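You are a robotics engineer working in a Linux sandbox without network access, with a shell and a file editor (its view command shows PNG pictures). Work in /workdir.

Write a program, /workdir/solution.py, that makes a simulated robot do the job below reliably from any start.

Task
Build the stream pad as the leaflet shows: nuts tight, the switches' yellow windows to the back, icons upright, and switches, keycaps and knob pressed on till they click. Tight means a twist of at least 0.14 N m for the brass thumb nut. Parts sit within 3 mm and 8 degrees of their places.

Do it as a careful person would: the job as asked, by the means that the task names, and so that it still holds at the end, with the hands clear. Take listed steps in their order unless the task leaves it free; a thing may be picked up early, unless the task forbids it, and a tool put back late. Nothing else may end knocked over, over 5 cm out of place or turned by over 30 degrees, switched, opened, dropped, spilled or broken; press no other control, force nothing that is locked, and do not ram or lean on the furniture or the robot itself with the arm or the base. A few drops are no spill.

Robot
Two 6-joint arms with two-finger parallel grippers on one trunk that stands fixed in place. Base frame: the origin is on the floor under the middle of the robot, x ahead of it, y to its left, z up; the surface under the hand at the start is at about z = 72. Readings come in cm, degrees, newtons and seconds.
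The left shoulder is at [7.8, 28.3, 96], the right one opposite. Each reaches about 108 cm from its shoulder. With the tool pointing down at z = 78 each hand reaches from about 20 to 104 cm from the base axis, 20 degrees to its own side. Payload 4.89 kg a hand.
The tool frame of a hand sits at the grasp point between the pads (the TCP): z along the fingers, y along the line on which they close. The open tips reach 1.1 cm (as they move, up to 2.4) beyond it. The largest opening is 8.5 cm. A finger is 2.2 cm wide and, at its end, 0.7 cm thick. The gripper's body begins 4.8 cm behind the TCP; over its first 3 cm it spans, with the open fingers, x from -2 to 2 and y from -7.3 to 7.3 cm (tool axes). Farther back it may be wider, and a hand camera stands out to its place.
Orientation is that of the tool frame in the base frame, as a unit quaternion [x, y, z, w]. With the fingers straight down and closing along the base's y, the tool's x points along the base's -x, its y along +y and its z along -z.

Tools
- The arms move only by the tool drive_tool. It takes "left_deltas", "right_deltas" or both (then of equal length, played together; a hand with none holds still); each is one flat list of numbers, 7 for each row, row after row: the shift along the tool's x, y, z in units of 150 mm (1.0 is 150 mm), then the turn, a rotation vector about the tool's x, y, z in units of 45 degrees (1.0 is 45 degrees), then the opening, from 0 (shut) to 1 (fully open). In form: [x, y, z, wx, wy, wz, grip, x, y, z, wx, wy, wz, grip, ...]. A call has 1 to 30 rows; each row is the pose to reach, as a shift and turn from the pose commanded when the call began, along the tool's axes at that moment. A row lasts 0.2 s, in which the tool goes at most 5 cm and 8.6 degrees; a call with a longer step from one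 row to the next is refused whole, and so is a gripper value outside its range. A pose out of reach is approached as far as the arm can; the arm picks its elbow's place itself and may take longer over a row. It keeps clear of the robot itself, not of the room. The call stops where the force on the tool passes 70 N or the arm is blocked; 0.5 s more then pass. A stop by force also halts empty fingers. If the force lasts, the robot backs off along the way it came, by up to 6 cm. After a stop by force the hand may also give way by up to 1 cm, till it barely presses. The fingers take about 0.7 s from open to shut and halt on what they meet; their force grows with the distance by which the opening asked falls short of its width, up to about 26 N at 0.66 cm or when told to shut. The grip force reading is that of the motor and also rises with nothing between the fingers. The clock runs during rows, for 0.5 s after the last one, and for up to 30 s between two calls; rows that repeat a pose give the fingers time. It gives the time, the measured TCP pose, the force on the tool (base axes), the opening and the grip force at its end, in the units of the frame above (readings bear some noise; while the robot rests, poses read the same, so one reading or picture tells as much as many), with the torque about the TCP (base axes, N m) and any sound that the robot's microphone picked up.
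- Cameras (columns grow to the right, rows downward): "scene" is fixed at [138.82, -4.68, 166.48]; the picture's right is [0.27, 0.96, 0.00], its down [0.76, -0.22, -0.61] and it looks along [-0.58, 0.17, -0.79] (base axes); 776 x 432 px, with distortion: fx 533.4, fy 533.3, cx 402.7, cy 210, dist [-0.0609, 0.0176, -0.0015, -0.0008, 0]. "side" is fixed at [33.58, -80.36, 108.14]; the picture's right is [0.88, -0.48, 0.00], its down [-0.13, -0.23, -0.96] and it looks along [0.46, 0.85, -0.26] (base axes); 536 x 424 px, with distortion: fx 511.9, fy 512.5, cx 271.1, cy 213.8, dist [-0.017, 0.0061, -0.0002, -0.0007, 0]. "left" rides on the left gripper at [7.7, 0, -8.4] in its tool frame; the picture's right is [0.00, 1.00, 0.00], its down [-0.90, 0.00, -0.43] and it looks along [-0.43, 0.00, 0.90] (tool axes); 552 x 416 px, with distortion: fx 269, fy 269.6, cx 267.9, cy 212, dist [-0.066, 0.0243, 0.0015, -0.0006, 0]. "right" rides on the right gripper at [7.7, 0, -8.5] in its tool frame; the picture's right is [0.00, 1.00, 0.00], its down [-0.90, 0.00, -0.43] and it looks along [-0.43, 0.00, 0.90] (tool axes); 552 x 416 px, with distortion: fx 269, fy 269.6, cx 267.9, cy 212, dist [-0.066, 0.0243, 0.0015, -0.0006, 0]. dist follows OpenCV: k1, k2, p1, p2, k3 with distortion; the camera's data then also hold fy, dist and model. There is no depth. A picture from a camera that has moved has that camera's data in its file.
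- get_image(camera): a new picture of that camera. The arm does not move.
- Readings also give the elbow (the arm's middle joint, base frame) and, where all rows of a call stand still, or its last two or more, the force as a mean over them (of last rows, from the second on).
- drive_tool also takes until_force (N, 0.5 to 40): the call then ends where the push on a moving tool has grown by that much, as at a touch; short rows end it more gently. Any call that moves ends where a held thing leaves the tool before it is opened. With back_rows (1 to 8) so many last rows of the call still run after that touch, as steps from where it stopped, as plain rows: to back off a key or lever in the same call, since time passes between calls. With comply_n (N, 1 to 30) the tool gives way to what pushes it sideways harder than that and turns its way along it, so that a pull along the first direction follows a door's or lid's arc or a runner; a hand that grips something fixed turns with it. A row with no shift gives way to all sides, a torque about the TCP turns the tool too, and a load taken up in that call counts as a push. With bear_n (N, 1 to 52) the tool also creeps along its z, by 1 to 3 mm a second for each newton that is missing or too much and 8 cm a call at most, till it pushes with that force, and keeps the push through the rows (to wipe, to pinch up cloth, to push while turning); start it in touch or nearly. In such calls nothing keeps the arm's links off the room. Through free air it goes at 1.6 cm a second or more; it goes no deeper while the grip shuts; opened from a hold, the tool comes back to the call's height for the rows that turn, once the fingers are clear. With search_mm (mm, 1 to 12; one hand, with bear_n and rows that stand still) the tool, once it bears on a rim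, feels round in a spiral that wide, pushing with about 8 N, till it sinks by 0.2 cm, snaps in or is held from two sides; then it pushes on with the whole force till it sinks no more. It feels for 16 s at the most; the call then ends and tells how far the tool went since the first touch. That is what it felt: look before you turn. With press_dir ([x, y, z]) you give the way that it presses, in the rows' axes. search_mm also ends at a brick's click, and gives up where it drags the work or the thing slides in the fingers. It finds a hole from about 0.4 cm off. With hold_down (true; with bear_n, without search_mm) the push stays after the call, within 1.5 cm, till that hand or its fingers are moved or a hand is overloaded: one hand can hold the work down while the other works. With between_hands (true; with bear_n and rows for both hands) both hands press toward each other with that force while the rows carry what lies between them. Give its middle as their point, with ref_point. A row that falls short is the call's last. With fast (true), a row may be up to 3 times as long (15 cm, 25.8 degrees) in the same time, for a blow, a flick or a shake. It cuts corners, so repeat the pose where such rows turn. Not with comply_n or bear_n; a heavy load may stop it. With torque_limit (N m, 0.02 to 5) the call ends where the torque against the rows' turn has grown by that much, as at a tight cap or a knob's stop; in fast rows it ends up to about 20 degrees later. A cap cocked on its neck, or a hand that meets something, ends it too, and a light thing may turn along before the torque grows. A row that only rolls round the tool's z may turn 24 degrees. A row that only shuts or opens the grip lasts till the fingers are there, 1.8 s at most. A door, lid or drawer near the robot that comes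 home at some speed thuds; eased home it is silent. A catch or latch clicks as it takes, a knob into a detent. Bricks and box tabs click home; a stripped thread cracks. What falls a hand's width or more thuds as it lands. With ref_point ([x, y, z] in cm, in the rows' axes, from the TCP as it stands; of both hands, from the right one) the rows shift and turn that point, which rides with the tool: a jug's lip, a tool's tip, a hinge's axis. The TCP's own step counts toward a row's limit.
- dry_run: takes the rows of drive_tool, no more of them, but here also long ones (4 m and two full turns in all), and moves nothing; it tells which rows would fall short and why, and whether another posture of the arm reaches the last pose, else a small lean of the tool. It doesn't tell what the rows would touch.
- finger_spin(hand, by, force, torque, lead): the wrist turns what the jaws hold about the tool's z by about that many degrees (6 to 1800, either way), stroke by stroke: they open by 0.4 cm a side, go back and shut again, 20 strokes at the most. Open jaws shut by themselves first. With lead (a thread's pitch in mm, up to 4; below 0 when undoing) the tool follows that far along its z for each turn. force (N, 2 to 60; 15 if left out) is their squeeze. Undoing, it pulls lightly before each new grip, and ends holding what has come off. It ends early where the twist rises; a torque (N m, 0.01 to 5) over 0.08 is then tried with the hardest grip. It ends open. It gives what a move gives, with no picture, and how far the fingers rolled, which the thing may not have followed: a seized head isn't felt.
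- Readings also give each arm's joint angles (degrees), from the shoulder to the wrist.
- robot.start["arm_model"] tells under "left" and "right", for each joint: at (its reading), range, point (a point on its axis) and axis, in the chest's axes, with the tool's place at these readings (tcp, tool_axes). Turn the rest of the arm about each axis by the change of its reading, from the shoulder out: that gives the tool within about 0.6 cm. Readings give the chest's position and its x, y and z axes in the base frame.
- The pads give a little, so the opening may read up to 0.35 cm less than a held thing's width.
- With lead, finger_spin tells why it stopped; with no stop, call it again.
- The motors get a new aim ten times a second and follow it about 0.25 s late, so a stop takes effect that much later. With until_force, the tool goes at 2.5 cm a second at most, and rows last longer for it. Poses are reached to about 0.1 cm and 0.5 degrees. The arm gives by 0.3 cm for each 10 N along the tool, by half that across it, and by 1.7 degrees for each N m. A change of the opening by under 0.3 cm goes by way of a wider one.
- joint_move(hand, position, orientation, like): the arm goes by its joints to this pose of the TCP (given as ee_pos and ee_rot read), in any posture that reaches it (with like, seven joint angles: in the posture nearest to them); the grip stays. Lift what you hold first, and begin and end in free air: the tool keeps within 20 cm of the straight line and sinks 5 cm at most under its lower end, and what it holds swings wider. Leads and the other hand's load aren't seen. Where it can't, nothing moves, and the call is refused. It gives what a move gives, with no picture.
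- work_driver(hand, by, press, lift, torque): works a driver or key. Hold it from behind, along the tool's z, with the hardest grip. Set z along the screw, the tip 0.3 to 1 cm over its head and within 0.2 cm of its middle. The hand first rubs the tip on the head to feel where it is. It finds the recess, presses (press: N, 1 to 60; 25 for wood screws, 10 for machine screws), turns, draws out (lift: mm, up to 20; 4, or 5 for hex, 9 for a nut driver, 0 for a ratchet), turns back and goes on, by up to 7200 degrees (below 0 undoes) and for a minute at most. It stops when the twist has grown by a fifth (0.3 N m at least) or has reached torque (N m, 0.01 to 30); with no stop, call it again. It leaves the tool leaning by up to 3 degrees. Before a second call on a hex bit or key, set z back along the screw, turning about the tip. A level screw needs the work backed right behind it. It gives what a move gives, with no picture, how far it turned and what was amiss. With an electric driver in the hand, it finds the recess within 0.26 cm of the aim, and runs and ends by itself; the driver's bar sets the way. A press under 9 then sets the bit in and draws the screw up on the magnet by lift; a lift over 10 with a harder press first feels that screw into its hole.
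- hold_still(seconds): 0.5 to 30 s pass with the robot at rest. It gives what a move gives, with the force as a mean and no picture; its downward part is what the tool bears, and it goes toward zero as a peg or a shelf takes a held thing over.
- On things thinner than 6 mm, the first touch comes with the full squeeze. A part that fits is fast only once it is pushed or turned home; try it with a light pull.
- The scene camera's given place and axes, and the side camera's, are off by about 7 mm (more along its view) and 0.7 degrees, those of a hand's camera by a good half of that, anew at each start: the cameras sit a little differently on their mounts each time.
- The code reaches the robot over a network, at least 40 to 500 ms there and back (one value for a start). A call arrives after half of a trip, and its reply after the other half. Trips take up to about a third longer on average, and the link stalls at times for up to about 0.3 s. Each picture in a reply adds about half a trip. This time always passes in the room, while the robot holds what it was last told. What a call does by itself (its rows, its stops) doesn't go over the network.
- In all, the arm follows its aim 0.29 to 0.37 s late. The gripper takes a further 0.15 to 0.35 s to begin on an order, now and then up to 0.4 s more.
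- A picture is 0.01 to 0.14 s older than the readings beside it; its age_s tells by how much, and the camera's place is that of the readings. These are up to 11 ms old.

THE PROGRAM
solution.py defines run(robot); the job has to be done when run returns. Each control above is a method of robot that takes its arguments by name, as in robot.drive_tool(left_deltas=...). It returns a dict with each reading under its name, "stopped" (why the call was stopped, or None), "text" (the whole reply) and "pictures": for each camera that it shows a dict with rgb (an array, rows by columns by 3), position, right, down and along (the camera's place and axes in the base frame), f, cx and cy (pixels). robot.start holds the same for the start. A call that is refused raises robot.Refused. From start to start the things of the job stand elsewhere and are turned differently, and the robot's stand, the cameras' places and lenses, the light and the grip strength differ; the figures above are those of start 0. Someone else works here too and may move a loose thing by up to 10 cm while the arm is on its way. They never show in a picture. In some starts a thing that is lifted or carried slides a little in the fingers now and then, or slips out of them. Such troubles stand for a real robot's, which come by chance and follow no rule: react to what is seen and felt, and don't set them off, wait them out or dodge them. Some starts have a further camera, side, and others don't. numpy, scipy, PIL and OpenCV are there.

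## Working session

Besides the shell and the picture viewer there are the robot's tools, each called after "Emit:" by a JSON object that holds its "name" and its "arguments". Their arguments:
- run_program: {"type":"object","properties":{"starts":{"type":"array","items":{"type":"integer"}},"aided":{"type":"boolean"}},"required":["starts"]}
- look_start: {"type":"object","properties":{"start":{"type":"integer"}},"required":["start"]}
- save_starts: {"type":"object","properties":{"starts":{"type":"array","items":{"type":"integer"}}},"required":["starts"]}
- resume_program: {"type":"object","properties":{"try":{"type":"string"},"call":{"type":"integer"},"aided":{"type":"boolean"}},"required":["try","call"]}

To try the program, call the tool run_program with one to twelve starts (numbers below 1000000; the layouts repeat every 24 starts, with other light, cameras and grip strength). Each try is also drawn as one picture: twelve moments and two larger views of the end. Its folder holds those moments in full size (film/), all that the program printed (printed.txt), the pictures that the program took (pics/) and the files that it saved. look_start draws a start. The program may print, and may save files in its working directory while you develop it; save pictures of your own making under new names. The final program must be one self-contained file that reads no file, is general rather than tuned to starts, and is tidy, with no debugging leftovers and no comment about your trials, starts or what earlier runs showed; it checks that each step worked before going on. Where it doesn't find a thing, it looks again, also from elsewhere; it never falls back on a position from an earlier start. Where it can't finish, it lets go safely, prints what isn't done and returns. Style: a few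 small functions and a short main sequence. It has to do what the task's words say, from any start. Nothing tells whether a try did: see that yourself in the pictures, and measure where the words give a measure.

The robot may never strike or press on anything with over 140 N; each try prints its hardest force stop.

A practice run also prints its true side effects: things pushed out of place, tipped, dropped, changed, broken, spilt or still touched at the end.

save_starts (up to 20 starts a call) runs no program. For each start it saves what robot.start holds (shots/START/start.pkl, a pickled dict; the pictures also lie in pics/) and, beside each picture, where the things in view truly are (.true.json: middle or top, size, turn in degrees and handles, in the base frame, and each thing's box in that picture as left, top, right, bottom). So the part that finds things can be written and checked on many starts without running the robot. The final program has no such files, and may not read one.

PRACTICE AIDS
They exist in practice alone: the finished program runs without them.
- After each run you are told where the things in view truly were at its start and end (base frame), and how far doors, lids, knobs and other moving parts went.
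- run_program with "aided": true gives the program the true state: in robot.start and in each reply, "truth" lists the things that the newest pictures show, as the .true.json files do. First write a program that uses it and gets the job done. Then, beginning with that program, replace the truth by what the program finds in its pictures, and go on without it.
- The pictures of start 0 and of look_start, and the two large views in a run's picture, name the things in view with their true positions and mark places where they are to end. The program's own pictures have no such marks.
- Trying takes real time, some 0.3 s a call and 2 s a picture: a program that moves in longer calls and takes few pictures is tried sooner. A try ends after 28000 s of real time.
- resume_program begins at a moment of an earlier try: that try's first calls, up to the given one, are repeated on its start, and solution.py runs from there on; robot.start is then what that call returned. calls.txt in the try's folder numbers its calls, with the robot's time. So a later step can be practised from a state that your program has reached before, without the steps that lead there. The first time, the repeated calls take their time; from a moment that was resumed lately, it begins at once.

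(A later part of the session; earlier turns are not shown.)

```bash
cd /workdir; cat src/i_grasp.py src/k_main.py
```

```text
# ---------------------------------------------------------------- taking things up

# How far above a part's foot the fingertips hold it for fitting.
GRIP_HEIGHTS = {"nut": 0.55, "switch": 0.74, "knob": 1.15, **dict.fromkeys(ICONS, 0.6)}
# How far above its seat a part that misses it meets the pad, and how far above it is let go.
APPROACHES = {"nut": (1.4, 0.2), "switch": (0.5, 0.24), "knob": (1.1, 0.7), **dict.fromkeys(ICONS, (0.42, 0.25))}


class Grasp:
    """A hand's hold on a thing: the thing's pose in the tool's frame, and the opening with which to reach for it."""

    def __init__(self, hand, offset, axes, opening):
        self.hand, self.offset, self.axes, self.opening = hand, np.array(offset, float), axes, opening

    def tool_for(self, place, axes):
        tool = axes @ self.axes.T
        return place - tool @ self.offset, tool

    def held_at(self, place, axes):
        return place + axes @ self.offset, axes @ self.axes


def room(bench, grasp, pose, boxes, opening):
    """The gap that the hand leaves to all else when it holds the thing at a pose; far below zero out of reach."""
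    tool = grasp.tool_for(*pose)
    return clearance(boxes, gripper_spheres(opening), *tool) if bench.within_reach(grasp.hand, *tool) else -9


def closings(part, rough=False):
    """Yields the ways to close on a part: the tool's yaw, the part's axes once squeezed, and its width till then.

    Rough ones take no heed of its faces, and leave it to the part to turn between the fingers.
    """
    if rough:
        normals = turn(np.outer(np.arange(0, 360, 22.5), Z)) @ X
    elif part.shape.square:
        normals = np.r_[part.axes.T[:2], -part.axes.T[:2]]
    else:
        level = unit(np.cross(Z, part.axes[:, 2]) + 0.01 * X)
        normals = turn(np.outer(np.arange(0, 360, 30 if part.tilt < 15 else 180), Z)) @ level
    for normal in normals:
        across = unit(normal * (1, 1, 0))
        if angle_between(normal, across) < 46:
            width = 2 * abs(part.shape.points @ part.axes.T @ across).max()
            yield np.degrees(np.arctan2(-across[0], across[1])), turn(swing(normal, across)) @ part.axes, width


def fitting_grasp(bench, part, seat):
    """The best grasp from straight above with which one hand can take the part to its seat, if there is one."""
    boxes, best = bench.boxes(part), (0, None)
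    depth = tip_reach(1.7) + GRIP_HEIGHTS[part.kind] - part.shape.height / 2
    holds = [(0, 0), (-0.3, 0), (0.3, 0), (0, 0.1)] if part.shape.square else [(0, 0)]
    goals = [seat.axes] if part.shape.square else seat.axes @ turn(np.outer(np.arange(0, 360, 45), Z))
    for hand, (yaw, axes, width), (aside, higher), gap in itertools.product(bench.hands, closings(part), holds, (1.3, 0.5)):
        grasp = Grasp(hand, (aside, 0, depth + higher), tool_axes(yaw).T @ axes, width + gap)
        here = room(bench, grasp, (part.place, axes), boxes, grasp.opening)
        for goal in goals if here > 0.12 else ():
            there = room(bench, grasp, (seat.place + APPROACHES[part.kind][1] * Z, goal), boxes, width)
            rolls = [abs(hand.posture(*grasp.tool_for(*pose))[2]) for pose in ((part.place, axes), (seat.place, goal))]
            worth = 3 + min(here, 0.4) + 3 * min(there, 0.3) + 0.3 * gap - 2 * abs(aside) - sum(rolls) / 700
            worth += 0.3 * (hand is bench.busy) - higher * (1.5 if part.kind in ICONS else 9)
            if there > -0.3 and worth > best[0]:
                best = worth, (grasp, axes, goal)
    return best[1]


def righting_grasps(bench, part, rough):
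    """Yields grasps that may lean, each with its worth, the part's axes in it and the tool's pitch for setting down."""
    boxes, pitches = bench.boxes(part), (-30, 0, 30) if rough else range(-56, 33, 8)
    boxes = boxes[np.hypot(*(boxes[:, :2] - part.place[:2]).T) < 25 + np.hypot(*boxes[:, 3:5].T)]
    for hand, (yaw, axes, width), pitch in itertools.product(bench.hands, closings(part, rough), pitches):
        tool, (ahead, _, up) = tool_axes(yaw, pitch), turn(-yaw * Z) @ axes[:, 2]
        lean = np.degrees(np.arctan2(ahead, up))
        end_pitch = 0 if rough else np.clip(pitch + lean, -58, 34)
        left = 180 if rough else abs(pitch + lean - end_pitch)
        if not bench.within_reach(hand, part.place - 2.4 * tool[:, 2], tool):
            continue
        for aside, cover, gap in itertools.product((0, -0.35, 0.35, -0.7, 0.7), (0.35, 0.1, -0.15, -0.28), (1.0, 0.4, 1.6)[:2 + rough]):
            grasp = Grasp(hand, (aside, 0, tip_reach(1.7) - cover), tool.T @ axes, width + gap)
            here = min(room(bench, grasp, (part.place, axes), boxes, opening) for opening in (width, width + gap))
            end_tool = tool_axes(0, end_pitch)
            foot = (part.shape.points @ grasp.axes.T + grasp.offset) @ end_tool[2]
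            drop = max(foot.min() - (gripper_spheres(width)[:, :3] @ end_tool[2]).min(), 0)
            worth = 8 * min(here, 0.2) + 0.4 * gap + 1.5 * cover - 0.7 * abs(aside) - 4 * drop - width
            if here > -0.3:
                yield worth - left / 12 - (abs(pitch) + abs(end_pitch)) / 150, grasp, axes, end_pitch


def pick_up(bench, grasp, pose, still_there, widths):
    """Close the hand on the thing at that pose and lift it. The grasp is corrected for where the tool came to rest."""
    hand, (place, axes) = grasp.hand, grasp.tool_for(*pose)
    hand.opening = grasp.opening
    bench.go(hand, place + 3 * Z, axes)
    hand.settle(place + 1.8 * Z, axes, 0.1)
    if still_there and not still_there(hand.look()):
        raise Trouble("it has been moved")
    if hand.feel(place + 0.1 * Z - hand.place, 4, 0.3):
        hand.rise(0.1)
        if hand.place[2] > place[2] + 0.75:
            hand.move(place + 3 * Z)
            raise Trouble("the fingers met something on the way down")
    else:
        hand.settle(place, axes, 0.07)
    hand.grip(0)
    grasp.offset = hand.axes.T @ (pose[0] - hand.place) * (1, 0, 1)
    if not widths[0] < hand.width < widths[1]:
        hand.let_go(1)
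        raise Trouble("the grip missed")
    hand.rise(2.5)


def take_part(bench, part, grasp, axes, rough=False):
    bench.loose.remove(part)
    try:
        pick_up(bench, grasp, (part.place, axes), None if rough or bench.setbacks(part) else part.shows_in, (0.7, 2.7))
    except Trouble:
        bench.loose.append(part)
        raise
    grasp.hand.load = [(*grasp.offset, 1.1)]


def clear_spot(bench, part, grasp, pitch):
    """A pose for the held part on a free patch of the board that both hands can reach, with the tool at that pitch."""
    boxes, (middle, board_axes), options = bench.boxes(), bench.poses[BOARD], []
    for x, y, yaw in itertools.product(range(-11, 12, 3), range(-24, 19, 3), range(-135, 136, 45)):
        axes = tool_axes(yaw, pitch) @ grasp.axes
        place = middle + board_axes @ (x, y, -(part.shape.points @ axes[2]).min())
        free = clearance(boxes[boxes[:, 6] > bench.level + 0.1], np.zeros((1, 4)), place, DOWN)
        if free > 3 and all(bench.within_reach(hand, place + 2 * Z, DOWN) for hand in (grasp.hand, bench.left)):
            gap = room(bench, grasp, (place + 0.8 * Z, axes), boxes, 4)
            roll = abs(grasp.hand.posture(*grasp.tool_for(place, axes))[2])
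            way = np.linalg.norm(place - grasp.hand.place)
            options.append((min(free, 6) + 5 * min(gap, 0.3) - way / 20 - roll / 200, place, axes))
    return max(options, key=lambda option: option[0])[1:]


def set_down(bench, part, grasp, pitch=0):
    """Put the held part on a free patch of the board."""
    hand, pose = grasp.hand, clear_spot(bench, part, grasp, pitch)
    place, axes = grasp.tool_for(*pose)
    bench.go(hand, place + 2.5 * Z, axes)
    hand.move(place + 1.0 * Z)
    hand.feel(-1.6 * Z, 2, 0.12)
    bench.loose.append(Part(part.kind, *pose, score=9))
    hand.let_go(1.5)


def bring_in(bench, part, rough=False):
    """Move a part that lies tipped, hemmed in or far off to where it can be taken from straight above."""
    options = list(righting_grasps(bench, part, rough)) or list(righting_grasps(bench, part, not rough))
    if not options:
        bench.loose.remove(part)
        raise Trouble(f"no way to grip the {part.kind}")
    whims = np.random.default_rng(len(bench.mishaps)).normal(0, 0.3 * bench.setbacks(part), len(options))
    _, grasp, axes, pitch = options[np.argmax(whims + [option[0] for option in options])]
    log("! bring in", grasp.hand.name, grasp.offset, round(grasp.opening, 2), "tool y z", grasp.tool_for(part.place, axes)[1].T[1:].ravel(), "end", pitch, "room %.2f" % room(bench, grasp, (part.place, axes), bench.boxes(part), grasp.opening))
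    take_part(bench, part, grasp, axes, rough)
    set_down(bench, part, grasp, pitch)


def fetch(bench, kind, spot):
    """Take up a part of that kind, upright and ready for its seat. Returns it, the grasp and its turn on the seat."""
    for attempt in range(6):
        part, seat = bench.find(kind), bench.seat(kind, spot)
        log("! found", kind, part.place, "tilt %.0f yaw %.0f score %.1f" % (part.tilt, heading(part.axes), part.score))
        well_seen = attempt > 0 or part.score > 1.8 * LEAST_SCORE[kind] or kind != "switch"
        plan = fitting_grasp(bench, part, seat) if part.tilt < 1 and well_seen and bench.setbacks(part) < 2 else None
        if plan:
            take_part(bench, part, *plan[:2])
            return part, plan[0], seat.axes.T @ plan[2]
        bring_in(bench, part)
    raise Trouble(f"the {kind} won't stand upright")


# ---------------------------------------------------------------- the job

# Within the front row, the order leaves the fingers a free pair of sides on all keycaps but one.
KEYCAPS = [("yellow", KEYS[1]), ("orange", KEYS[2]), ("red", KEYS[3]),
           ("purple", KEYS[5]), ("green", KEYS[7]), ("blue", KEYS[6]), ("pink", KEYS[4])]


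def inspect(bench):
    """Look the finished pad over."""
    views, topmost = bench.locate(CASE), {spot: kind for kind, spot in bench.fitted}
    bench.track_pad(views)
    faults = [kind for spot, kind in topmost.items() if askew(views, bench.seat(kind, spot)) > 8]
    if faults or bench.unlatched > 0:
        raise Failure(f"{bench.unlatched} parts haven't clicked; out of place: {', '.join(faults) or 'none'}")


STEPS = [("finding the parts", Bench.set_up),
         ("circuit board", lay, CIRCUIT), ("foam", lay, FOAM), ("plate", lay, PLATE),
         *[("thumb nut", screw_on, stud) for stud in STUDS],
         *[("switch", plug_in, "switch", key) for _, key in KEYCAPS],
         *[(f"{colour} keycap", plug_in, colour, key) for colour, key in KEYCAPS],
         ("knob", plug_in, "knob", KEYS[0]), ("last check", inspect)]


def put_down(hand):
    """Lower what a hand may still hold till it rests on something, and let it go."""
    if hand.load:
        hand.feel(-12 * Z, 3, 0.45)
        hand.let_go(1.5)


def recover(bench):
    """After a trouble, clear the pad and the holder of stray parts and look at everything anew."""
    put_down(bench.busy)
    if CASE in bench.records:
        for slab in (CASE, HOLDER):
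            for _ in range(3):
                part = bench.stray(slab)
                if not part:
                    break
                bring_in(bench, part, rough=True)
        bench.take_stock(bench.scan())


def persist(bench, step, *arguments):
    """Do a step, and try again if it goes wrong or a fit or a plan finds nothing to go on."""
    for attempt in range(14):
        try:
            if attempt:
                recover(bench)
            return step(bench, *arguments)
        except (Trouble, ValueError) as trouble:
            log("! TROUBLE", trouble, bench.busy.place, _tb.format_exc() if isinstance(trouble, ValueError) else "")
            bench.mishaps.append(bench.busy.place + tip_reach(2) * bench.busy.axes[:, 2])
            reason = trouble
    raise Failure(reason)


def withdraw(bench):
    for hand in bench.hands:
        with contextlib.suppress(Trouble):
            put_down(hand)
            bench.park(hand)


def run(robot):
    bench = Bench(robot)
    for number, (_, *step) in enumerate(STEPS):
        try:
            persist(bench, *step)
        except Failure as failure:
            print(f"Stopped: {failure}. Not done: {', '.join(name for name, *_ in STEPS[number:])}.")
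            break
    withdraw(bench)
```

```bash
cd /workdir; cat src/j_steps.py; cat dbg.py inject.py mk.sh rep.sh
```

```text
# ---------------------------------------------------------------- the steps of the leaflet

# Where round its aim a keycap or the knob is tried on its stem.
NUDGES = [np.zeros(3), *(turn(np.outer((0, 180, 90, 270, 45, 225, 135, 315), Z)) @ (0.14 * X))]


def stacked(bench, slab):
    """The pose of the next layer on the pad."""
    place, axes = bench.poses[CASE]
    return place + (bench.stack + slab.thickness) * Z, axes


def lies_at(pose, place, within):
    """Whether a layer with that pose lies flat, at a place's height and within that distance of it."""
    offset = pose[0] - place
    return np.linalg.norm(offset[:2]) < within and abs(offset[2]) < 0.25 and angle_between(pose[1][:, 2], Z) < 2.5


def layer_grasps(bench, slab, pose, sag):
    """Yields the grasps across a layer that reach a little below its lower edge, each with its worth.

    Where that edge lies on the board, the tool leans: only the corners of the fingertips can catch it there.
    """
    below, boxes = slab.thickness + sag + 0.3, bench.boxes(slab)
    pitches = (-40, 30) if pose[0][2] - below < bench.level + 0.1 else (0,)
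    for pitch, aside, opening in itertools.product(pitches, (0, 2, -2, 4, -4, 5.5, -5.5), (7, 6.1)):
        tool = tool_axes(90, pitch)
        corner = np.array([-1.1 * np.sign(tool[2, 0].round(3)), 0, tip_reach(5.4)])
        grasp = Grasp(bench.left, corner + tool.T @ (0, aside, below), tool.T, opening)
        gap = room(bench, grasp, (pose[0] + 0.45 * Z, pose[1]), boxes, opening)
        if bench.within_reach(bench.left, *grasp.tool_for(*bench.berth(slab))):
            yield 5 * min(gap, 0.3) + 0.2 * opening - 0.15 * abs(aside), grasp


def take_layer(bench, slab):
    place, axes = pose = bench.poses[slab]
    squared = place, turn(swing(axes[:, 0], axes[:, 0] * (1, 1, 0))) @ axes
    _, grasp = max(layer_grasps(bench, slab, squared, abs(axes[2, 0]) * slab.half[0]), key=lambda option: option[0])
    log("! take layer", grasp.offset, grasp.opening, grasp.axes[2])
    pick_up(bench, grasp, squared, lambda view: refine([view], slab, pose, reaches=(2,))[0] > 0.15, (3.5, 5.8))
    del bench.poses[slab]
    grasp.hand.load = [(*grasp.offset + grasp.axes @ (x, y, 0), 0.4) for x in (-2.5, 0, 2.5) for y in range(-8, 9, 2)]
    return grasp


def lower_layer(bench, slab, grasp):
    """Bring the held layer in over the case's end and lower it over the studs. Returns whether it went."""
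    hand, (place, axes) = grasp.hand, grasp.tool_for(*stacked(bench, slab))
    bench.go(hand, place + bench.poses[CASE][1] @ (0, 17, 3.5), axes)
    for _ in range(3):
        place, axes = grasp.tool_for(*stacked(bench, slab))
        bench.go(hand, place + 3.5 * Z, axes)
        view = hand.look()
        (place, axes), tool = grasp.held_at(*view.tool), view.tool[1]
        fits = [refine([view], slab, (place + shift * tool[:, 0], axes), tool.T, tool.T[1:], (8, 3, 1.5)) for shift in (0, -0.6, 0.6)]
        share, held = max(fits, key=lambda fit: fit[0])
        log("! in hand", round(share, 2), tool.T @ (held[0] - place), turn_vector(held[1] @ axes.T))
        if share < 0.3:
            return False
        grasp.offset, grasp.axes = tool.T @ (held[0] - view.tool[0]), tool.T @ held[1]
        place, axes = grasp.tool_for(*stacked(bench, slab))
        hand.settle(place + 2.3 * Z, axes)
        hand.feel(-2.5 * Z, 5)
        log("! height", hand.place - place)
        if hand.place[2] > place[2] + 0.8:
            hand.search()
            log("! height", hand.place - place)
        if hand.place[2] < place[2] + 0.8:
            return True
    return False


def carry_layer(bench, slab, to_pad):
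    """Lay a layer on the pad or, if it isn't to go there or won't, on its rails. Then see how it lies."""
    grasp, went = take_layer(bench, slab), False
    hand = grasp.hand
    try:
        went = to_pad and lower_layer(bench, slab, grasp)
        if not went:
            place, axes = grasp.tool_for(*bench.berth(slab))
            bench.go(hand, place + 2.5 * Z, axes)
            hand.feel(-3 * Z, 3)
    finally:
        place, axes = grasp.held_at(hand.place, hand.axes)
        height = (stacked(bench, slab) if went else bench.berth(slab))[0][2]
        bench.poses[slab] = np.r_[place[:2], height], turn(heading(axes) * Z)
    hand.let_go(6.8 - hand.width, 4)
    bench.locate(slab)


def lay(bench, slab):
    """Put a layer on the pad and see that it lies flat there. One that has fallen goes back on its rails first."""
    bench.locate(slab)
    if not lies_at(bench.poses[slab], stacked(bench, slab)[0], 1.5):
        if not lies_at(bench.poses[slab], bench.berth(slab)[0], 3):
            carry_layer(bench, slab, to_pad=False)
        bench.locate(CASE)
        carry_layer(bench, slab, to_pad=True)
    if not lies_at(bench.poses[slab], stacked(bench, slab)[0], 1.5):
        raise Trouble("the layer doesn't lie flat on the pad")
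    place, axes = bench.poses.pop(slab)
    bench.poses[CASE] = np.r_[place[:2], bench.poses[CASE][0][2]], turn(heading(axes) * Z)
    bench.layers.append(slab)


def has_slid(grasp, part, view):
    """Whether the held part shows anywhere else between the fingers than where it was gripped."""
    (place, axes), shifts = grasp.held_at(*view.tool), ticks(0.61, 0.05)
    places = place + np.outer(shifts, view.tool[1][:, 0])
    scores = Sight(view, place, shaded=True).score(part.shape, places, np.tile(axes, (len(shifts), 1, 1)))
    log("! hold %.2f %.2f %.2f" % (shifts[scores.argmax()], scores.max(), scores[abs(shifts) < 0.17].max()))
    keep("hold", kind=part.kind, expected=(place, axes))
    return scores.max() > scores[abs(shifts) < 0.17].max() + 0.15


def lower_onto(bench, part, grasp, spot, spin):
    """Lower the held part into the mouth of its seat. It isn't pushed home, since the fingers could tug it out again."""
    hand, (rim, depth), is_top = grasp.hand, APPROACHES[part.kind], part.kind not in ("nut", "switch")
    width = hand.width

    def seated_tool():
        seat = bench.seat(part.kind, spot)
        return grasp.tool_for(seat.place, seat.axes @ spin)

    def is_in():
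        log("! height", hand.place - place, bench.unlatched)
        if hand.width < width - 0.3:
            hand.load = []
            raise Slip("it slipped out of the fingers")
        if is_top and bench.unlatched > 0:
            raise Trouble("a switch popped out")
        return hand.place[2] < place[2] + (rim + depth) / 2

    place, axes = seated_tool()
    bench.go(hand, place + (rim + 1.6) * Z, axes)
    view = hand.look()
    if has_slid(grasp, part, view):
        raise Trouble("it slid in the fingers")
    bench.track_pad([view])
    place, axes = seated_tool()
    for aside in NUDGES if is_top else NUDGES[:1]:
        hand.settle(place + aside + (rim + 0.25) * Z, axes)
        hand.sink(place + aside + depth * Z, 5 if part.kind == "switch" else 2.5)
        if is_in():
            return
        if is_top:
            hand.rise(0.3)
    if not is_top:
        hand.search()
    if not is_in():
        raise Trouble(f"the {part.kind} won't go in")


def bring_to_seat(bench, kind, spot):
    """Fetch a part and lower it onto the pad. Returns the hand, which still holds it."""
    if CASE not in bench.records:
        bench.records[CASE] = bench.survey(CASE), bench.poses[CASE]
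    part, grasp, spin = fetch(bench, kind, spot)
    try:
        lower_onto(bench, part, grasp, spot, spin)
    except Trouble:
        log("! trouble while holding")
        if grasp.hand.load:
            set_down(bench, part, grasp)
        raise
    return grasp.hand


def screw_on(bench, spot):
    """Put a nut on a stud and spin it down till the twist asked for is reached."""
    hand = bring_to_seat(bench, "nut", spot)
    hand.let_go(1, 0)
    hand.settle(np.r_[hand.place[:2], bench.seat("nut", spot).place[2] + tip_reach(2.2) + 0.3], hand.axes)
    tight = any("rose to the torque" in hand.call("finger_spin", hand=hand.name, by=1200, lead=0.8, torque=0.2)
                for _ in range(5))
    hand.let_go(0.5)
    if not tight:
        raise Trouble("the nut doesn't get tight")
    bench.fitted["nut", spot] = 0
    del bench.records[CASE]


def hover(bench, point, turns, opening):
    """Bring the left hand's fingertips just over a point, with the handiest of these axes. Returns the pose at it."""
    hand = bench.left
    poses = [(point - tip_reach(1) * axes[:, 2], axes) for axes in turns]
    place, axes = max(poses, key=lambda pose: 9 * hand.reaches(*pose) + np.trace(pose[1].T @ hand.axes))
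    hand.opening = opening
    bench.go(hand, place + 1.8 * Z, axes)
    hand.settle(place + 0.7 * Z, axes, 0.1)
    return place, axes


def press(bench, kind, spot, force):
    """Press on a part with the shut fingertips."""
    hand, seat = bench.left, bench.seat(kind, spot)
    turns = [tool_axes(heading(seat.axes) + yaw) for yaw in (0, 90, 180, 270)]
    place, _ = hover(bench, seat.place + seat.shape.height / 2 * Z, turns, 0)
    hand.feel(-(1.1 + 0.035 * force + bench.fitted[kind, spot]) * Z, force, 0.15)
    log("! pressed", kind, spot, force, hand.place - place, "unlatched", bench.unlatched)
    hand.move(place + 1.8 * Z)


def straighten(bench, seat):
    """Square a loose keycap by bringing the fingers up to its front and back. They lean so as to clear the row behind."""
    turns = [turn(-9 * seat.axes[:, 1]) @ tool_axes(heading(seat.axes) + yaw) for yaw in (90, 270)]
    hand, pose = bench.left, hover(bench, seat.place + (seat.shape.height / 2 - 0.36) * Z, turns, 2.5)
    hand.settle(*pose, 0.04)
    hand.grip(1.66)
    log("! straightened", hand.place - pose[0], hand.width, hand.read("contact_force"), "unlatched", bench.unlatched)
    hand.let_go(0.6)


def click_home(bench):
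    """Press the loose parts on the pad, and if need be the bare switches again, till all have been heard to click."""
    for force in (8, 15, 24):
        topmost = {spot: kind for kind, spot in bench.fitted}
        jobs = [(kind, spot) for spot, kind in topmost.items() if kind == "switch" or bench.fitted[kind, spot]]
        for job in sorted(jobs, key=lambda job: -bench.fitted[job]):
            unlatched = bench.unlatched
            if unlatched > 0:
                press(bench, *job, force)
            if bench.unlatched < unlatched or unlatched <= 0:
                bench.fitted[job] = 0
    if bench.unlatched > 0:
        raise Trouble("a part on the pad doesn't click")


def askew(views, seat):
    """By how much the part on a seat is turned from its proper way; infinite if the views don't show it there."""
    score, place, axes = fit_upright([Sight(view, seat.place) for view in views], seat.shape, seat.place)
    angle = abs(wrap(heading(axes) - heading(seat.axes))) * seat.shape.square
    log("! sits", seat.kind, "%.2f" % score, place - seat.place, "%.1f" % angle)
    keep("sits", kind=seat.kind, seat=(seat.place, seat.axes))
    return angle if score > 0.5 * LEAST_SCORE[seat.kind] and seat.distance(place) < 0.4 else np.inf


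def check_seat(bench, kind, spot):
    """See that the loose part on a seat is the right way round, and straighten it if need be. Returns the views."""
    for attempt in range(5):
        views = bench.survey(CASE)
        angle = askew(views, bench.seat(kind, spot))
        if kind != "switch" and bench.unlatched > 1:
            raise Trouble("a switch popped out")
        if angle < (4.5 + attempt / 2 if kind in ICONS else 25):
            return views
        if angle > 35 or kind not in ICONS:
            break
        straighten(bench, bench.seat(kind, spot))
    raise Trouble(f"the {kind} doesn't sit right")


def release(bench, hand, kind):
    """Let go of a part on its seat. A finger that would open against a keycap is raised over it first."""
    gap = clearance(bench.fixtures(), gripper_spheres(hand.width + 0.4), hand.place, hand.axes)
    if kind in ICONS and gap < 0.06:
        hand.settle(hand.place + (0.1 - gap) * Z, hand.axes, 0.04)
        log("! raised %.2f ->  %.2f" % (gap, clearance(bench.fixtures(), gripper_spheres(hand.width + 0.4), hand.place, hand.axes)))
    hand.let_go(0.4)


def plug_in(bench, kind, spot):
    """Put a part on its seat and see that it sits right. A keycap or the knob is also pressed home."""
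    if kind != "switch":
        click_home(bench)
    try:
        release(bench, bring_to_seat(bench, kind, spot), kind)
    except Slip:
        if bench.seat(kind, spot).distance(bench.busy.place) > 1:
            raise
        log("! slipped over the seat")
        bench.busy.let_go(0.6)
    bench.fitted[kind, spot] = 0.15
    try:
        views = check_seat(bench, kind, spot)
        if kind != "switch":
            click_home(bench)
    except Trouble:
        del bench.fitted[kind, spot]
        raise
    bench.records[CASE] = views, bench.poses[CASE]


# ==== development harness
import pickle as _pickle, time as _time, traceback as _tb
np.set_printoptions(suppress=True,precision=2,linewidth=220)
_F=open('log.txt','w'); _P=open('log.pkl','wb'); _T0=_time.time(); _CAP=globals().get('_CAP',4500); _OFFSET=globals().get('_OFFSET',0)
def log(*a): print(*a,file=_F,flush=True)
def keep(tag,**k): _pickle.dump(dict(tag=tag,**k),_P); _P.flush()
def _pack(v): return dict(v.__dict__,rgb=cv2.imencode('.jpg',v.rgb,[cv2.IMWRITE_JPEG_QUALITY,97,cv2.IMWRITE_JPEG_SAMPLING_FACTOR,cv2.IMWRITE_JPEG_SAMPLING_FACTOR_444])[1],before=None)
def _unpack(d):
    v=View.__new__(View); v.__dict__.update(d,rgb=cv2.imdecode(d['rgb'],1)); return v
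class Spy:
    def __init__(s,robot):
        s._r=robot; s.start=robot.start; s.Refused=robot.Refused; s.last=robot.start; s.n=0; s.truth=robot.start.get('truth'); s.w={}
        if 'arm_model' not in s.start or 'left_ee_pos' not in s.start:
            s.n=1; s.start={**robot.hold_still(seconds=.5),'arm_model':robot.start.get('arm_model') or _ARM}
    def __getattr__(s,name):
        def call(**k):
            if _time.time()-_T0>_CAP: raise TimeoutError('wall cap')
            r=getattr(s._r,name)(**k); s.n+=1
            if name=='get_image':
                s.truth=r.get('truth')
                keep('pic',n=s.n,cam=k['camera'],pic=r['pictures'][k['camera']],truth=s.truth,r={a:b for a,b in s.last.items() if a not in('pictures','truth','text')}); log(s.n,'pic',k['camera'],*[l for l in r['text'].split('\n') if 'heard' in l])
            elif name!='dry_run':
                s.last=r
                h=k.get('hand') or ('left' if 'left_deltas' in k else 'right')
                extra=[l[:130] for l in r['text'].split('\n') if not l.startswith(('t:','left_','right_','chest')) and 'joints allow' not in l and 'changed by as much' not in l]
                opts={a:b for a,b in k.items() if not a.endswith('deltas') and a not in('fast','hand')}
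                F=np.array(r[h+'_contact_force']); w=r[h+'_grip_width']
                mark='!' if extra or opts or r['stopped'] or np.linalg.norm(F)>3 or abs(w-s.w.get(h,w))>.05 else ' '
                s.w[h]=w
                log(s.n,mark,h[0],'t%.0f'%r['t'],opts or '',np.array(r[h+'_ee_pos']),'F',F,'w',w,'STOP' if r['stopped'] else '',*extra)
            return r
        return call
def truths(robot,cam='scene'):
    robot.get_image(camera=cam); t=robot.truth; return (t['things'] if isinstance(t,dict) else t) or []
_run=run
def run(robot):
    try: _run(Spy(robot))
    except Exception:
        log('! '+_tb.format_exc()); print(_tb.format_exc().splitlines()[-1])
    finally:
        log('! wall %.0f cpu %.0f'%(_time.time()-_T0,_time.process_time()))
def checkpoint(b):
    names={globals()[n]:n for n in 'BOARD CASE HOLDER TRAY CIRCUIT FOAM PLATE'.split()}
    keep('check',n=b.left.robot.n,done=_DONE[0],poses={names[s]:p for s,p in b.poses.items()},loose=[(p.kind,p.place,p.axes,p.score) for p in b.loose],fitted=dict(b.fitted),records={names[s]:([_pack(v) for v in V],p) for s,(V,p) in b.records.items()},layers=[names[s] for s in b.layers],
         hands={h.name:dict(mount=h.mount.copy(),bias=h.bias,biases=list(h.biases),opening=h.opening,clicks=h.clicks) for h in b.hands},busy=b.busy.name,mishaps=list(b.mishaps))
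    log('! checkpoint',b.left.robot.n)
def restore(b):
    if not _RESUME: return False
    c=_pickle.loads(_RESUME)
    b.poses={globals()[n]:p for n,p in c['poses'].items()}; b.loose=[Part(*p) for p in c['loose']]; b.mishaps=c.get('mishaps',[]); b.layers=[globals()[n] for n in c['layers']]
    b.fitted=c['fitted'] if isinstance(c['fitted'],dict) else {(k,tuple(s)):0 for k,s in c['fitted']}
    b.records={globals()[n]:([_unpack(v) for v in V],p) for n,(V,p) in c.get('records',{}).items()}
    for h in b.hands: h.__dict__.update(c['hands'][h.name])
    b.busy=getattr(b,c['busy']); b.left.robot.n+=c['n']+_OFFSET
    _DONE[0]=c['done']
    return True
_DONE=[0]; _COUNT=[0]; _persist0=persist
def persist(bench,step,*a):
    k=_COUNT[0]; _COUNT[0]+=1
    if k==0 and restore(bench): keep('state',mounts={h.name:h.mount.copy() for h in bench.hands})
    if k<_DONE[0]: return
    log('! =====',STEPS[k][0].split()[0],*[x for x in a if isinstance(x,tuple)])
    if k: checkpoint(bench)
    try: _persist0(bench,step,*a)
    except Failure as f: log('! Failure:',f); raise
    _DONE[0]=k+1
    if k==0: keep('state',mounts={h.name:h.mount.copy() for h in bench.hands})
# deliberate drops, to practise recovery
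_rng=None; _DROP=globals().get('_DROP',(.12,.1))
def _chance(bench,p):
    global _rng
    if _rng is None: _rng=np.random.default_rng(int(abs(bench.poses[BOARD][0][:2].sum())*1e4))
    return _rng.random()<p
def zs(bench,tag):
    c=bench.poses[CASE][0]
    log('! Z',tag,'unlatched',bench.unlatched,[(x['name'][:3],*np.round(np.array(x['centre'][:2])-c[:2],1).tolist(),x['centre'][2],x['tilt'],round(x['yaw'])) for x in truths(bench.left.robot) if abs(x['centre'][0]-c[0])<7 and abs(x['centre'][1]-c[1])<12 and (tag=='end' or (x['centre'][2] not in (75.4,74.8,75.1,75.8,75.5,76.3) or x['tilt']>2) or x['centre'][2]==75.4 and 'switch' in x['name'])])
_lower_onto,_lower_layer,_withdraw,_release=lower_onto,lower_layer,withdraw,release
def lower_onto(bench,part,grasp,spot,spin):
    if _chance(bench,_DROP[0]):
        hand=grasp.hand; seat=bench.seat(part.kind,spot); place,axes=grasp.tool_for(seat.place,seat.axes@spin)
        to=bench.poses[CASE][0]+[_rng.uniform(-5.5,5.5),_rng.uniform(-10.5,10.5),0]
        bench.go(hand,np.r_[to[:2],bench.level+8],axes@turn(_rng.uniform(-20,20)*Z)); hand.load=[]; hand.grip(3)
        log('! DROPPED',part.kind,to-bench.poses[CASE][0]); bench.park(hand); zs(bench,'dropped')
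        raise Trouble('deliberate drop')
    _lower_onto(bench,part,grasp,spot,spin)
def lower_layer(bench,slab,grasp):
    if _chance(bench,_DROP[1]):
        hand=grasp.hand; place,axes=grasp.tool_for(*stacked(bench,slab)); u=_rng.uniform(0,1); to=hand.place*u+place*(1-u) if _rng.random()<.4 else place+17*u*Y
        bench.go(hand,np.r_[to[:2],place[2]+3.5],axes); hand.load=[]; hand.grip(7); log('! DROPPED layer %.2f'%u)
        log('! T',[(x['name'][:9],x['centre'],x['tilt'],x['yaw']) for x in truths(bench.left.robot) if 'pla' in x['name'] or 'pad' in x['name']])
        raise Trouble('deliberate drop')
    return _lower_layer(bench,slab,grasp)
def release(bench,hand,kind):
    if kind in ICONS and _chance(bench,_SPIN*(2 if kind=='blue' else 1)):
        gap=clearance(bench.fixtures(),gripper_spheres(hand.width+.4),hand.place,hand.axes)
        if gap<.06: hand.settle(hand.place+(.1-gap)*Z,hand.axes,.04)
        a=_rng.uniform(7,20)*_rng.choice([-1,1]); log('! SPUN',kind,round(a)); hand.move(hand.place,turn(a*Z)@hand.axes)
    _release(bench,hand,kind)
def withdraw(bench):
    global _CAP
    _CAP=1e9; _withdraw(bench); zs(bench,'end')
#!/bin/bash
# usage: mk.sh [experiment.py] [rundir call] -> solution.py with the development harness
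cd /workdir
python3 - "$2" "$3" > tmp/arm.py <<'P'
import pickle,sys
print('_ARM=',pickle.load(open('shots/0/start.pkl','rb'))['arm_model'])
from tools import records
print('_RESUME=',pickle.dumps([l for l in records('runs/'+sys.argv[1]) if l['tag']=='check' and l['n']==int(sys.argv[2])][0]) if sys.argv[1] else None)
P
cat src/*.py ${1:-e0.py} tmp/arm.py dbg.py > solution.py; python3 -m py_compile solution.py; python3 undefined.py; date
#!/bin/bash
# rep.sh prefix : troubles per run
for d in runs/$1_start*; do echo "== $d $(grep -a '! wall' $d/log.txt)"; grep -a '=====\|TROUBLE\|DROPPED\|SPUN\|pop\|Failure:\|Error' $d/log.txt | awk '/=====/{job=$3 $4 $5; next} {sub(/^! /,""); gsub(/  +/," "); print "  " job ": " substr($0,1,'${2:-105}')}' | grep -v 'TROUBLE deliberate'; done
```

```bash
cd /workdir; ./rep.sh 030 80 | cut -c1-130 | awk '{k=$0; if(k==p){c++}else{if(c)print "     x"c+1; c=0; print}; p=k}' | head -230
```

```text
== runs/030_start14 ! wall 5001 cpu 160
  plate: TROUBLE left hand: stopped in row 1 (left hand): the held thing left the tool; t
  yellow(1.2,-1.2): TROUBLE it slipped out of the fingers [78.84 7.79 82.88] 
  red(1.2,3.6): SPUN red -16
  blue(-1.2,1.2): TROUBLE the grip missed [84.98 22.42 79.16] 
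  blue(-1.2,1.2): TROUBLE the grip missed [85.33 22.32 79.09] 
  blue(-1.2,1.2): TROUBLE the grip missed [87.53 23.24 78.93] 
  blue(-1.2,1.2): TROUBLE the grip missed [87.63 23.28 78.98] 
  blue(-1.2,1.2): TROUBLE the blue won't stand upright [87.23 23.51 78.7 ] 
  blue(-1.2,1.2): TROUBLE the blue won't stand upright [87.07 23.36 78.61] 
  blue(-1.2,1.2): TROUBLE the blue won't stand upright [87.13 23.7 78.69] 
  blue(-1.2,1.2): SPUN blue -15
  knob(1.2,-3.6): TROUBLE it has been moved [ 63.19 -11.5 76.69] 
  knob(1.2,-3.6):  if _time.time()-_T0>_CAP: raise TimeoutError('wall cap')
  knob(1.2,-3.6): TimeoutError: wall cap
== runs/030_start50 ! wall 5001 cpu 219
  foam: DROPPED layer 0.14
  orange(1.2,1.2): SPUN orange -18
  red(1.2,3.6): TROUBLE the grip missed [76.22 -9.81 79.45] 
  red(1.2,3.6): TROUBLE the grip missed [76.16 -9.77 79.44] 
  blue(-1.2,1.2): TROUBLE the grip missed [58.73 5.35 78.15] 
  blue(-1.2,1.2): TROUBLE the grip missed [59.21 4.87 78.07] 
  blue(-1.2,1.2): TROUBLE the grip missed [69.47 16.42 78.89] 
  blue(-1.2,1.2): SPUN blue -20
  blue(-1.2,1.2): TROUBLE the blue doesn't sit right [74.37 2.63 81.86] 
  blue(-1.2,1.2): 1151 ! r t1877 [74.58 2.2 79.06] F [-2.5 -1.2 9.1] w 1.79 heard: pop
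  blue(-1.2,1.2): TROUBLE right hand: stopped in row 1 (right hand): the held thing left the tool;
  blue(-1.2,1.2): TROUBLE no way to grip the switch [77.06 2.23 83.03] 
  blue(-1.2,1.2): TROUBLE the fingers met something on the way down [74.44 2.58 80.5 ] 
  blue(-1.2,1.2): TROUBLE it has been moved [ 74.46 -12.77 77.62] 
  blue(-1.2,1.2): TROUBLE no blue is to be seen [59.96 45.44 87.87] 
  blue(-1.2,1.2): TROUBLE no blue is to be seen [60.09 45.36 87.96] 
  blue(-1.2,1.2):  if _time.time()-_T0>_CAP: raise TimeoutError('wall cap')
  blue(-1.2,1.2): TimeoutError: wall cap
== runs/030_start51 ! wall 5003 cpu 87
  circuit: DROPPED layer 0.63
  circuit: TROUBLE it slipped out of the fingers [76.56 24.62 77.88] 
  plate: TROUBLE it slipped out of the fingers [94. 23.14 77.89] 
  plate: TROUBLE the layer doesn't lie flat on the pad [93.02 26.01 82.33] 
  plate: TROUBLE the layer doesn't lie flat on the pad [93.15 26.11 82.37] 
  plate: TROUBLE the layer doesn't lie flat on the pad [92.95 26.08 82.41] 
  plate: DROPPED layer 0.58
  switch(-1.2,-1.2): TROUBLE it slipped out of the fingers [78.4 -9.26 80.99] 
  orange(1.2,1.2): DROPPED orange [-4.5 -9.86 0. ]
  green(-1.2,3.6):  if _time.time()-_T0>_CAP: raise TimeoutError('wall cap')
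  green(-1.2,3.6): TimeoutError: wall cap
== runs/030_start52 ! wall 5003 cpu 258
  foam: DROPPED layer 0.64
  thumb(0,-7): TROUBLE it slid in the fingers [73.76 -8.46 79.2 ] 
  orange(1.2,1.2): TROUBLE it slipped out of the fingers [ 69.67 -11.98 82.74] 
  purple(-1.2,-1.2): TROUBLE it slipped out of the fingers [63.27 -2.25 80.83] 
  purple(-1.2,-1.2): SPUN purple 19
  purple(-1.2,-1.2): 969 ! l t1616 [69.56 5.3 79.02] F [ 0. -0.5 -0.8] w 2.1 heard: pop
  purple(-1.2,-1.2): TROUBLE the purple doesn't sit right [69.61 5.28 82.02] 
  purple(-1.2,-1.2): TROUBLE the grip missed [70.01 5.33 80.78] 
  purple(-1.2,-1.2): TROUBLE the grip missed [69.94 5.35 80.78] 
  purple(-1.2,-1.2): TROUBLE the grip missed [69.34 5.3 80.82] 
  purple(-1.2,-1.2): TROUBLE no purple is to be seen [60.02 45.2 87.85] 
  purple(-1.2,-1.2): TROUBLE no purple is to be seen [59.95 45.4 87.83] 
  purple(-1.2,-1.2):  if _time.time()-_T0>_CAP: raise TimeoutError('wall cap')
  purple(-1.2,-1.2): TimeoutError: wall cap
== runs/030_start53 ! wall 1821 cpu 143
  plate: DROPPED layer 0.67
  plate: DROPPED layer 0.29
  plate: TROUBLE the grip missed [75.27 6.67 77.72] 
  plate: TROUBLE a piece of the pad isn't to be seen [73.69 -8.77 81.58] 
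  plate: TROUBLE a piece of the pad isn't to be seen [72.71 -9.27 82.69] 
  plate: TROUBLE a piece of the pad isn't to be seen [73.51 -8.33 84.02] 
  plate: TROUBLE a piece of the pad isn't to be seen [72.46 -9.15 83.92] 
  plate: TROUBLE a piece of the pad isn't to be seen [73.28 -8.91 82.68] 
  plate: TROUBLE a piece of the pad isn't to be seen [72.73 -9.71 81.67] 
  plate: TROUBLE a piece of the pad isn't to be seen [72.79 -9.28 82.79] 
  plate: TROUBLE a piece of the pad isn't to be seen [73.73 -8.63 81.54] 
  plate: TROUBLE a piece of the pad isn't to be seen [72.73 -9.18 82.69] 
  plate: TROUBLE a piece of the pad isn't to be seen [73.67 -8.69 81.56] 
  plate: TROUBLE a piece of the pad isn't to be seen [73.25 -9.08 81.63] 
  plate: Failure: a piece of the pad isn't to be seen
== runs/030_start54 ! wall 1474 cpu 37
  circuit: DROPPED layer 0.40
  circuit: DROPPED layer 0.48
  circuit: DROPPED layer 0.76
  plate: TROUBLE it slipped out of the fingers [89.04 29.04 78.16] 
  plate: TROUBLE the grip missed [89.04 29.47 78.53] 
  plate: TROUBLE the grip missed [90.91 23.89 78.51] 
  plate: TROUBLE the grip missed [90.89 23.94 78.57] 
  plate: TROUBLE the grip missed [91.08 23.91 78.42] 
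  plate: TROUBLE the grip missed [90.73 23.87 78.5 ] 
  plate: TROUBLE the grip missed [90.9 24.08 78.53] 
  plate: TROUBLE the grip missed [90.92 23.97 78.56] 
  plate: TROUBLE the grip missed [91.01 24.01 78.44] 
  plate: TROUBLE the grip missed [90.92 24.03 78.46] 
  plate: TROUBLE the grip missed [90.99 24.03 78.45] 
  plate: TROUBLE the grip missed [90.94 24.17 78.51] 
  plate: TROUBLE the grip missed [90.97 24.1 78.44] 
  plate: TROUBLE the grip missed [90.98 24.12 78.64] 
  plate: Failure: the grip missed
== runs/030_start55 ! wall 3314 cpu 67
  plate: TROUBLE it slipped out of the fingers [71.44 13.51 80.27] 
  purple(-1.2,-1.2): SPUN purple 17
== runs/030_start56 ! wall 5002 cpu 156
  plate: DROPPED layer 0.61
  switch(1.2,-1.2): TROUBLE it slipped out of the fingers [73.74 -5.86 81. ] 
  switch(-1.2,3.6): DROPPED switch [ 3.53 -7.82 0. ]
  orange(1.2,1.2): TROUBLE the orange doesn't sit right [71.34 7.63 83.05] 
  orange(1.2,1.2): TROUBLE the grip missed [71.63 7.75 82.14] 
  orange(1.2,1.2): 814 ! l t1676 [71.51 7.85 78.94] F [0.9 0.2 2.9] w 2.13 heard: pop
  orange(1.2,1.2): TROUBLE the grip missed [71.66 7.49 80.8 ] 
  orange(1.2,1.2): 847 ! l t1736 [71.55 7.82 77.55] F [1.7 0.5 2.9] w 0.95 heard: pop
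  orange(1.2,1.2): TROUBLE the grip missed [71.59 7.85 80.4 ] 
  orange(1.2,1.2): 949 ! l t1905 [68.94 22.74 77.96] F [ 0.9 -0.1 -0.5] w 1.8 heard: pop
  orange(1.2,1.2): TROUBLE the fingers met something on the way down [69.42 23.07 78.66] 
  orange(1.2,1.2): TROUBLE a part on the pad doesn't click [69.02 3.1 80.28] 
  orange(1.2,1.2): TROUBLE a part on the pad doesn't click [68.95 3.02 80.32] 
  orange(1.2,1.2):  if _time.time()-_T0>_CAP: raise TimeoutError('wall cap')
  orange(1.2,1.2): TimeoutError: wall cap
== runs/030_start57 ! wall 5001 cpu 111
  orange(1.2,1.2): SPUN orange 15
  orange(1.2,1.2): TROUBLE the orange doesn't sit right [77.17 2.63 81.87] 
  orange(1.2,1.2): 735 ! l t1670 [77.26 2.94 81.61] F [-0.2 0.3 -0.4] w 1.5 heard: pop
  purple(-1.2,-1.2): SPUN purple -11
  purple(-1.2,-1.2): TROUBLE the purple doesn't sit right [74.74 0.26 81.99] 
  purple(-1.2,-1.2): 965 ! l t2091 [74.76 0.25 81.51] F [-0.9 -0.5 0.6] w 1.52 heard: pop
  blue(-1.2,1.2): TROUBLE the grip missed [87.8 10.36 79. ] 
  blue(-1.2,1.2): SPUN blue 12
  pink(-1.2,-3.6): SPUN pink 17
  pink(-1.2,-3.6): 1229 ! l t2564 [74.71 -2.3 79.05] F [-1.7 0.3 2. ] w 1.65 heard: pop
  pink(-1.2,-3.6): TROUBLE the pink doesn't sit right [74.76 -2.23 81.97] 
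  pink(-1.2,-3.6): 1286 ! l t2665 [75.2 -2.31 81.04] F [-0.7 0.7 0.4] w 1.61 heard: pop
  knob(1.2,-3.6):  if _time.time()-_T0>_CAP: raise TimeoutError('wall cap')
  knob(1.2,-3.6): TimeoutError: wall cap
== runs/030_start58 ! wall 1771 cpu 155
  plate: DROPPED layer 0.19
  plate: TROUBLE the grip missed [78.34 17.27 78.8 ] 
  plate: TROUBLE a piece of the pad isn't to be seen [78.69 0.85 81.74] 
  plate: TROUBLE a piece of the pad isn't to be seen [78.83 13.93 87.5 ] 
  plate: TROUBLE a piece of the pad isn't to be seen [77.17 14.36 85.06] 
  plate: TROUBLE a piece of the pad isn't to be seen [78.95 14.63 87.98] 
  plate: TROUBLE a piece of the pad isn't to be seen [77.85 14.91 81.55] 
  plate: TROUBLE a piece of the pad isn't to be seen [78.41 14.68 88.02] 
  plate: TROUBLE a piece of the pad isn't to be seen [77.7 14.98 84.06] 
  plate: TROUBLE a piece of the pad isn't to be seen [77.63 0.47 81.58] 
  plate: TROUBLE a piece of the pad isn't to be seen [77.5 14.72 83.92] 
  plate: TROUBLE a piece of the pad isn't to be seen [77.38 14.67 83.97] 
  plate: TROUBLE a piece of the pad isn't to be seen [77.59 14.81 83.88] 
  plate: TROUBLE a piece of the pad isn't to be seen [79.9 1.35 82.81] 
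  plate: Failure: a piece of the pad isn't to be seen
== runs/030_start59 ! wall 4097 cpu 116
  thumb(0,7): TROUBLE it slipped out of the fingers [76.25 13.68 81.3 ] 
  switch(1.2,-1.2): TROUBLE it slid in the fingers [69.42 -8.38 79.1 ] 
  switch(-1.2,3.6): DROPPED switch [ 3.33 -2.83 0. ]
  blue(-1.2,1.2): SPUN blue 17
== runs/030_start60 ! wall 5002 cpu 153
  yellow(1.2,-1.2): SPUN yellow 10
  orange(1.2,1.2): SPUN orange -14
  red(1.2,3.6): SPUN red -11
  blue(-1.2,1.2): SPUN blue 18
  knob(1.2,-3.6): DROPPED knob [-2.99 -3.03 0. ]
  knob(1.2,-3.6): TROUBLE it has been moved [ 63.87 -19.6 77.56] 
  knob(1.2,-3.6): TROUBLE it has been moved [ 63.91 -25.6 77.52] 
  knob(1.2,-3.6): TROUBLE the knob won't stand upright [ 66.89 -24.36 78.4 ] 
  knob(1.2,-3.6): TROUBLE left hand: stopped in row 1 (left hand): the held thing left the tool; t
  knob(1.2,-3.6): TROUBLE it has been moved [ 67.31 -23.6 77.67] 
  knob(1.2,-3.6): TROUBLE it has been moved [ 65.47 -26.43 77.19] 
  knob(1.2,-3.6): TROUBLE the knob won't stand upright [ 62.92 -27.44 78.98] 
  knob(1.2,-3.6):  if _time.time()-_T0>_CAP: raise TimeoutError('wall cap')
  knob(1.2,-3.6): TimeoutError: wall cap
```

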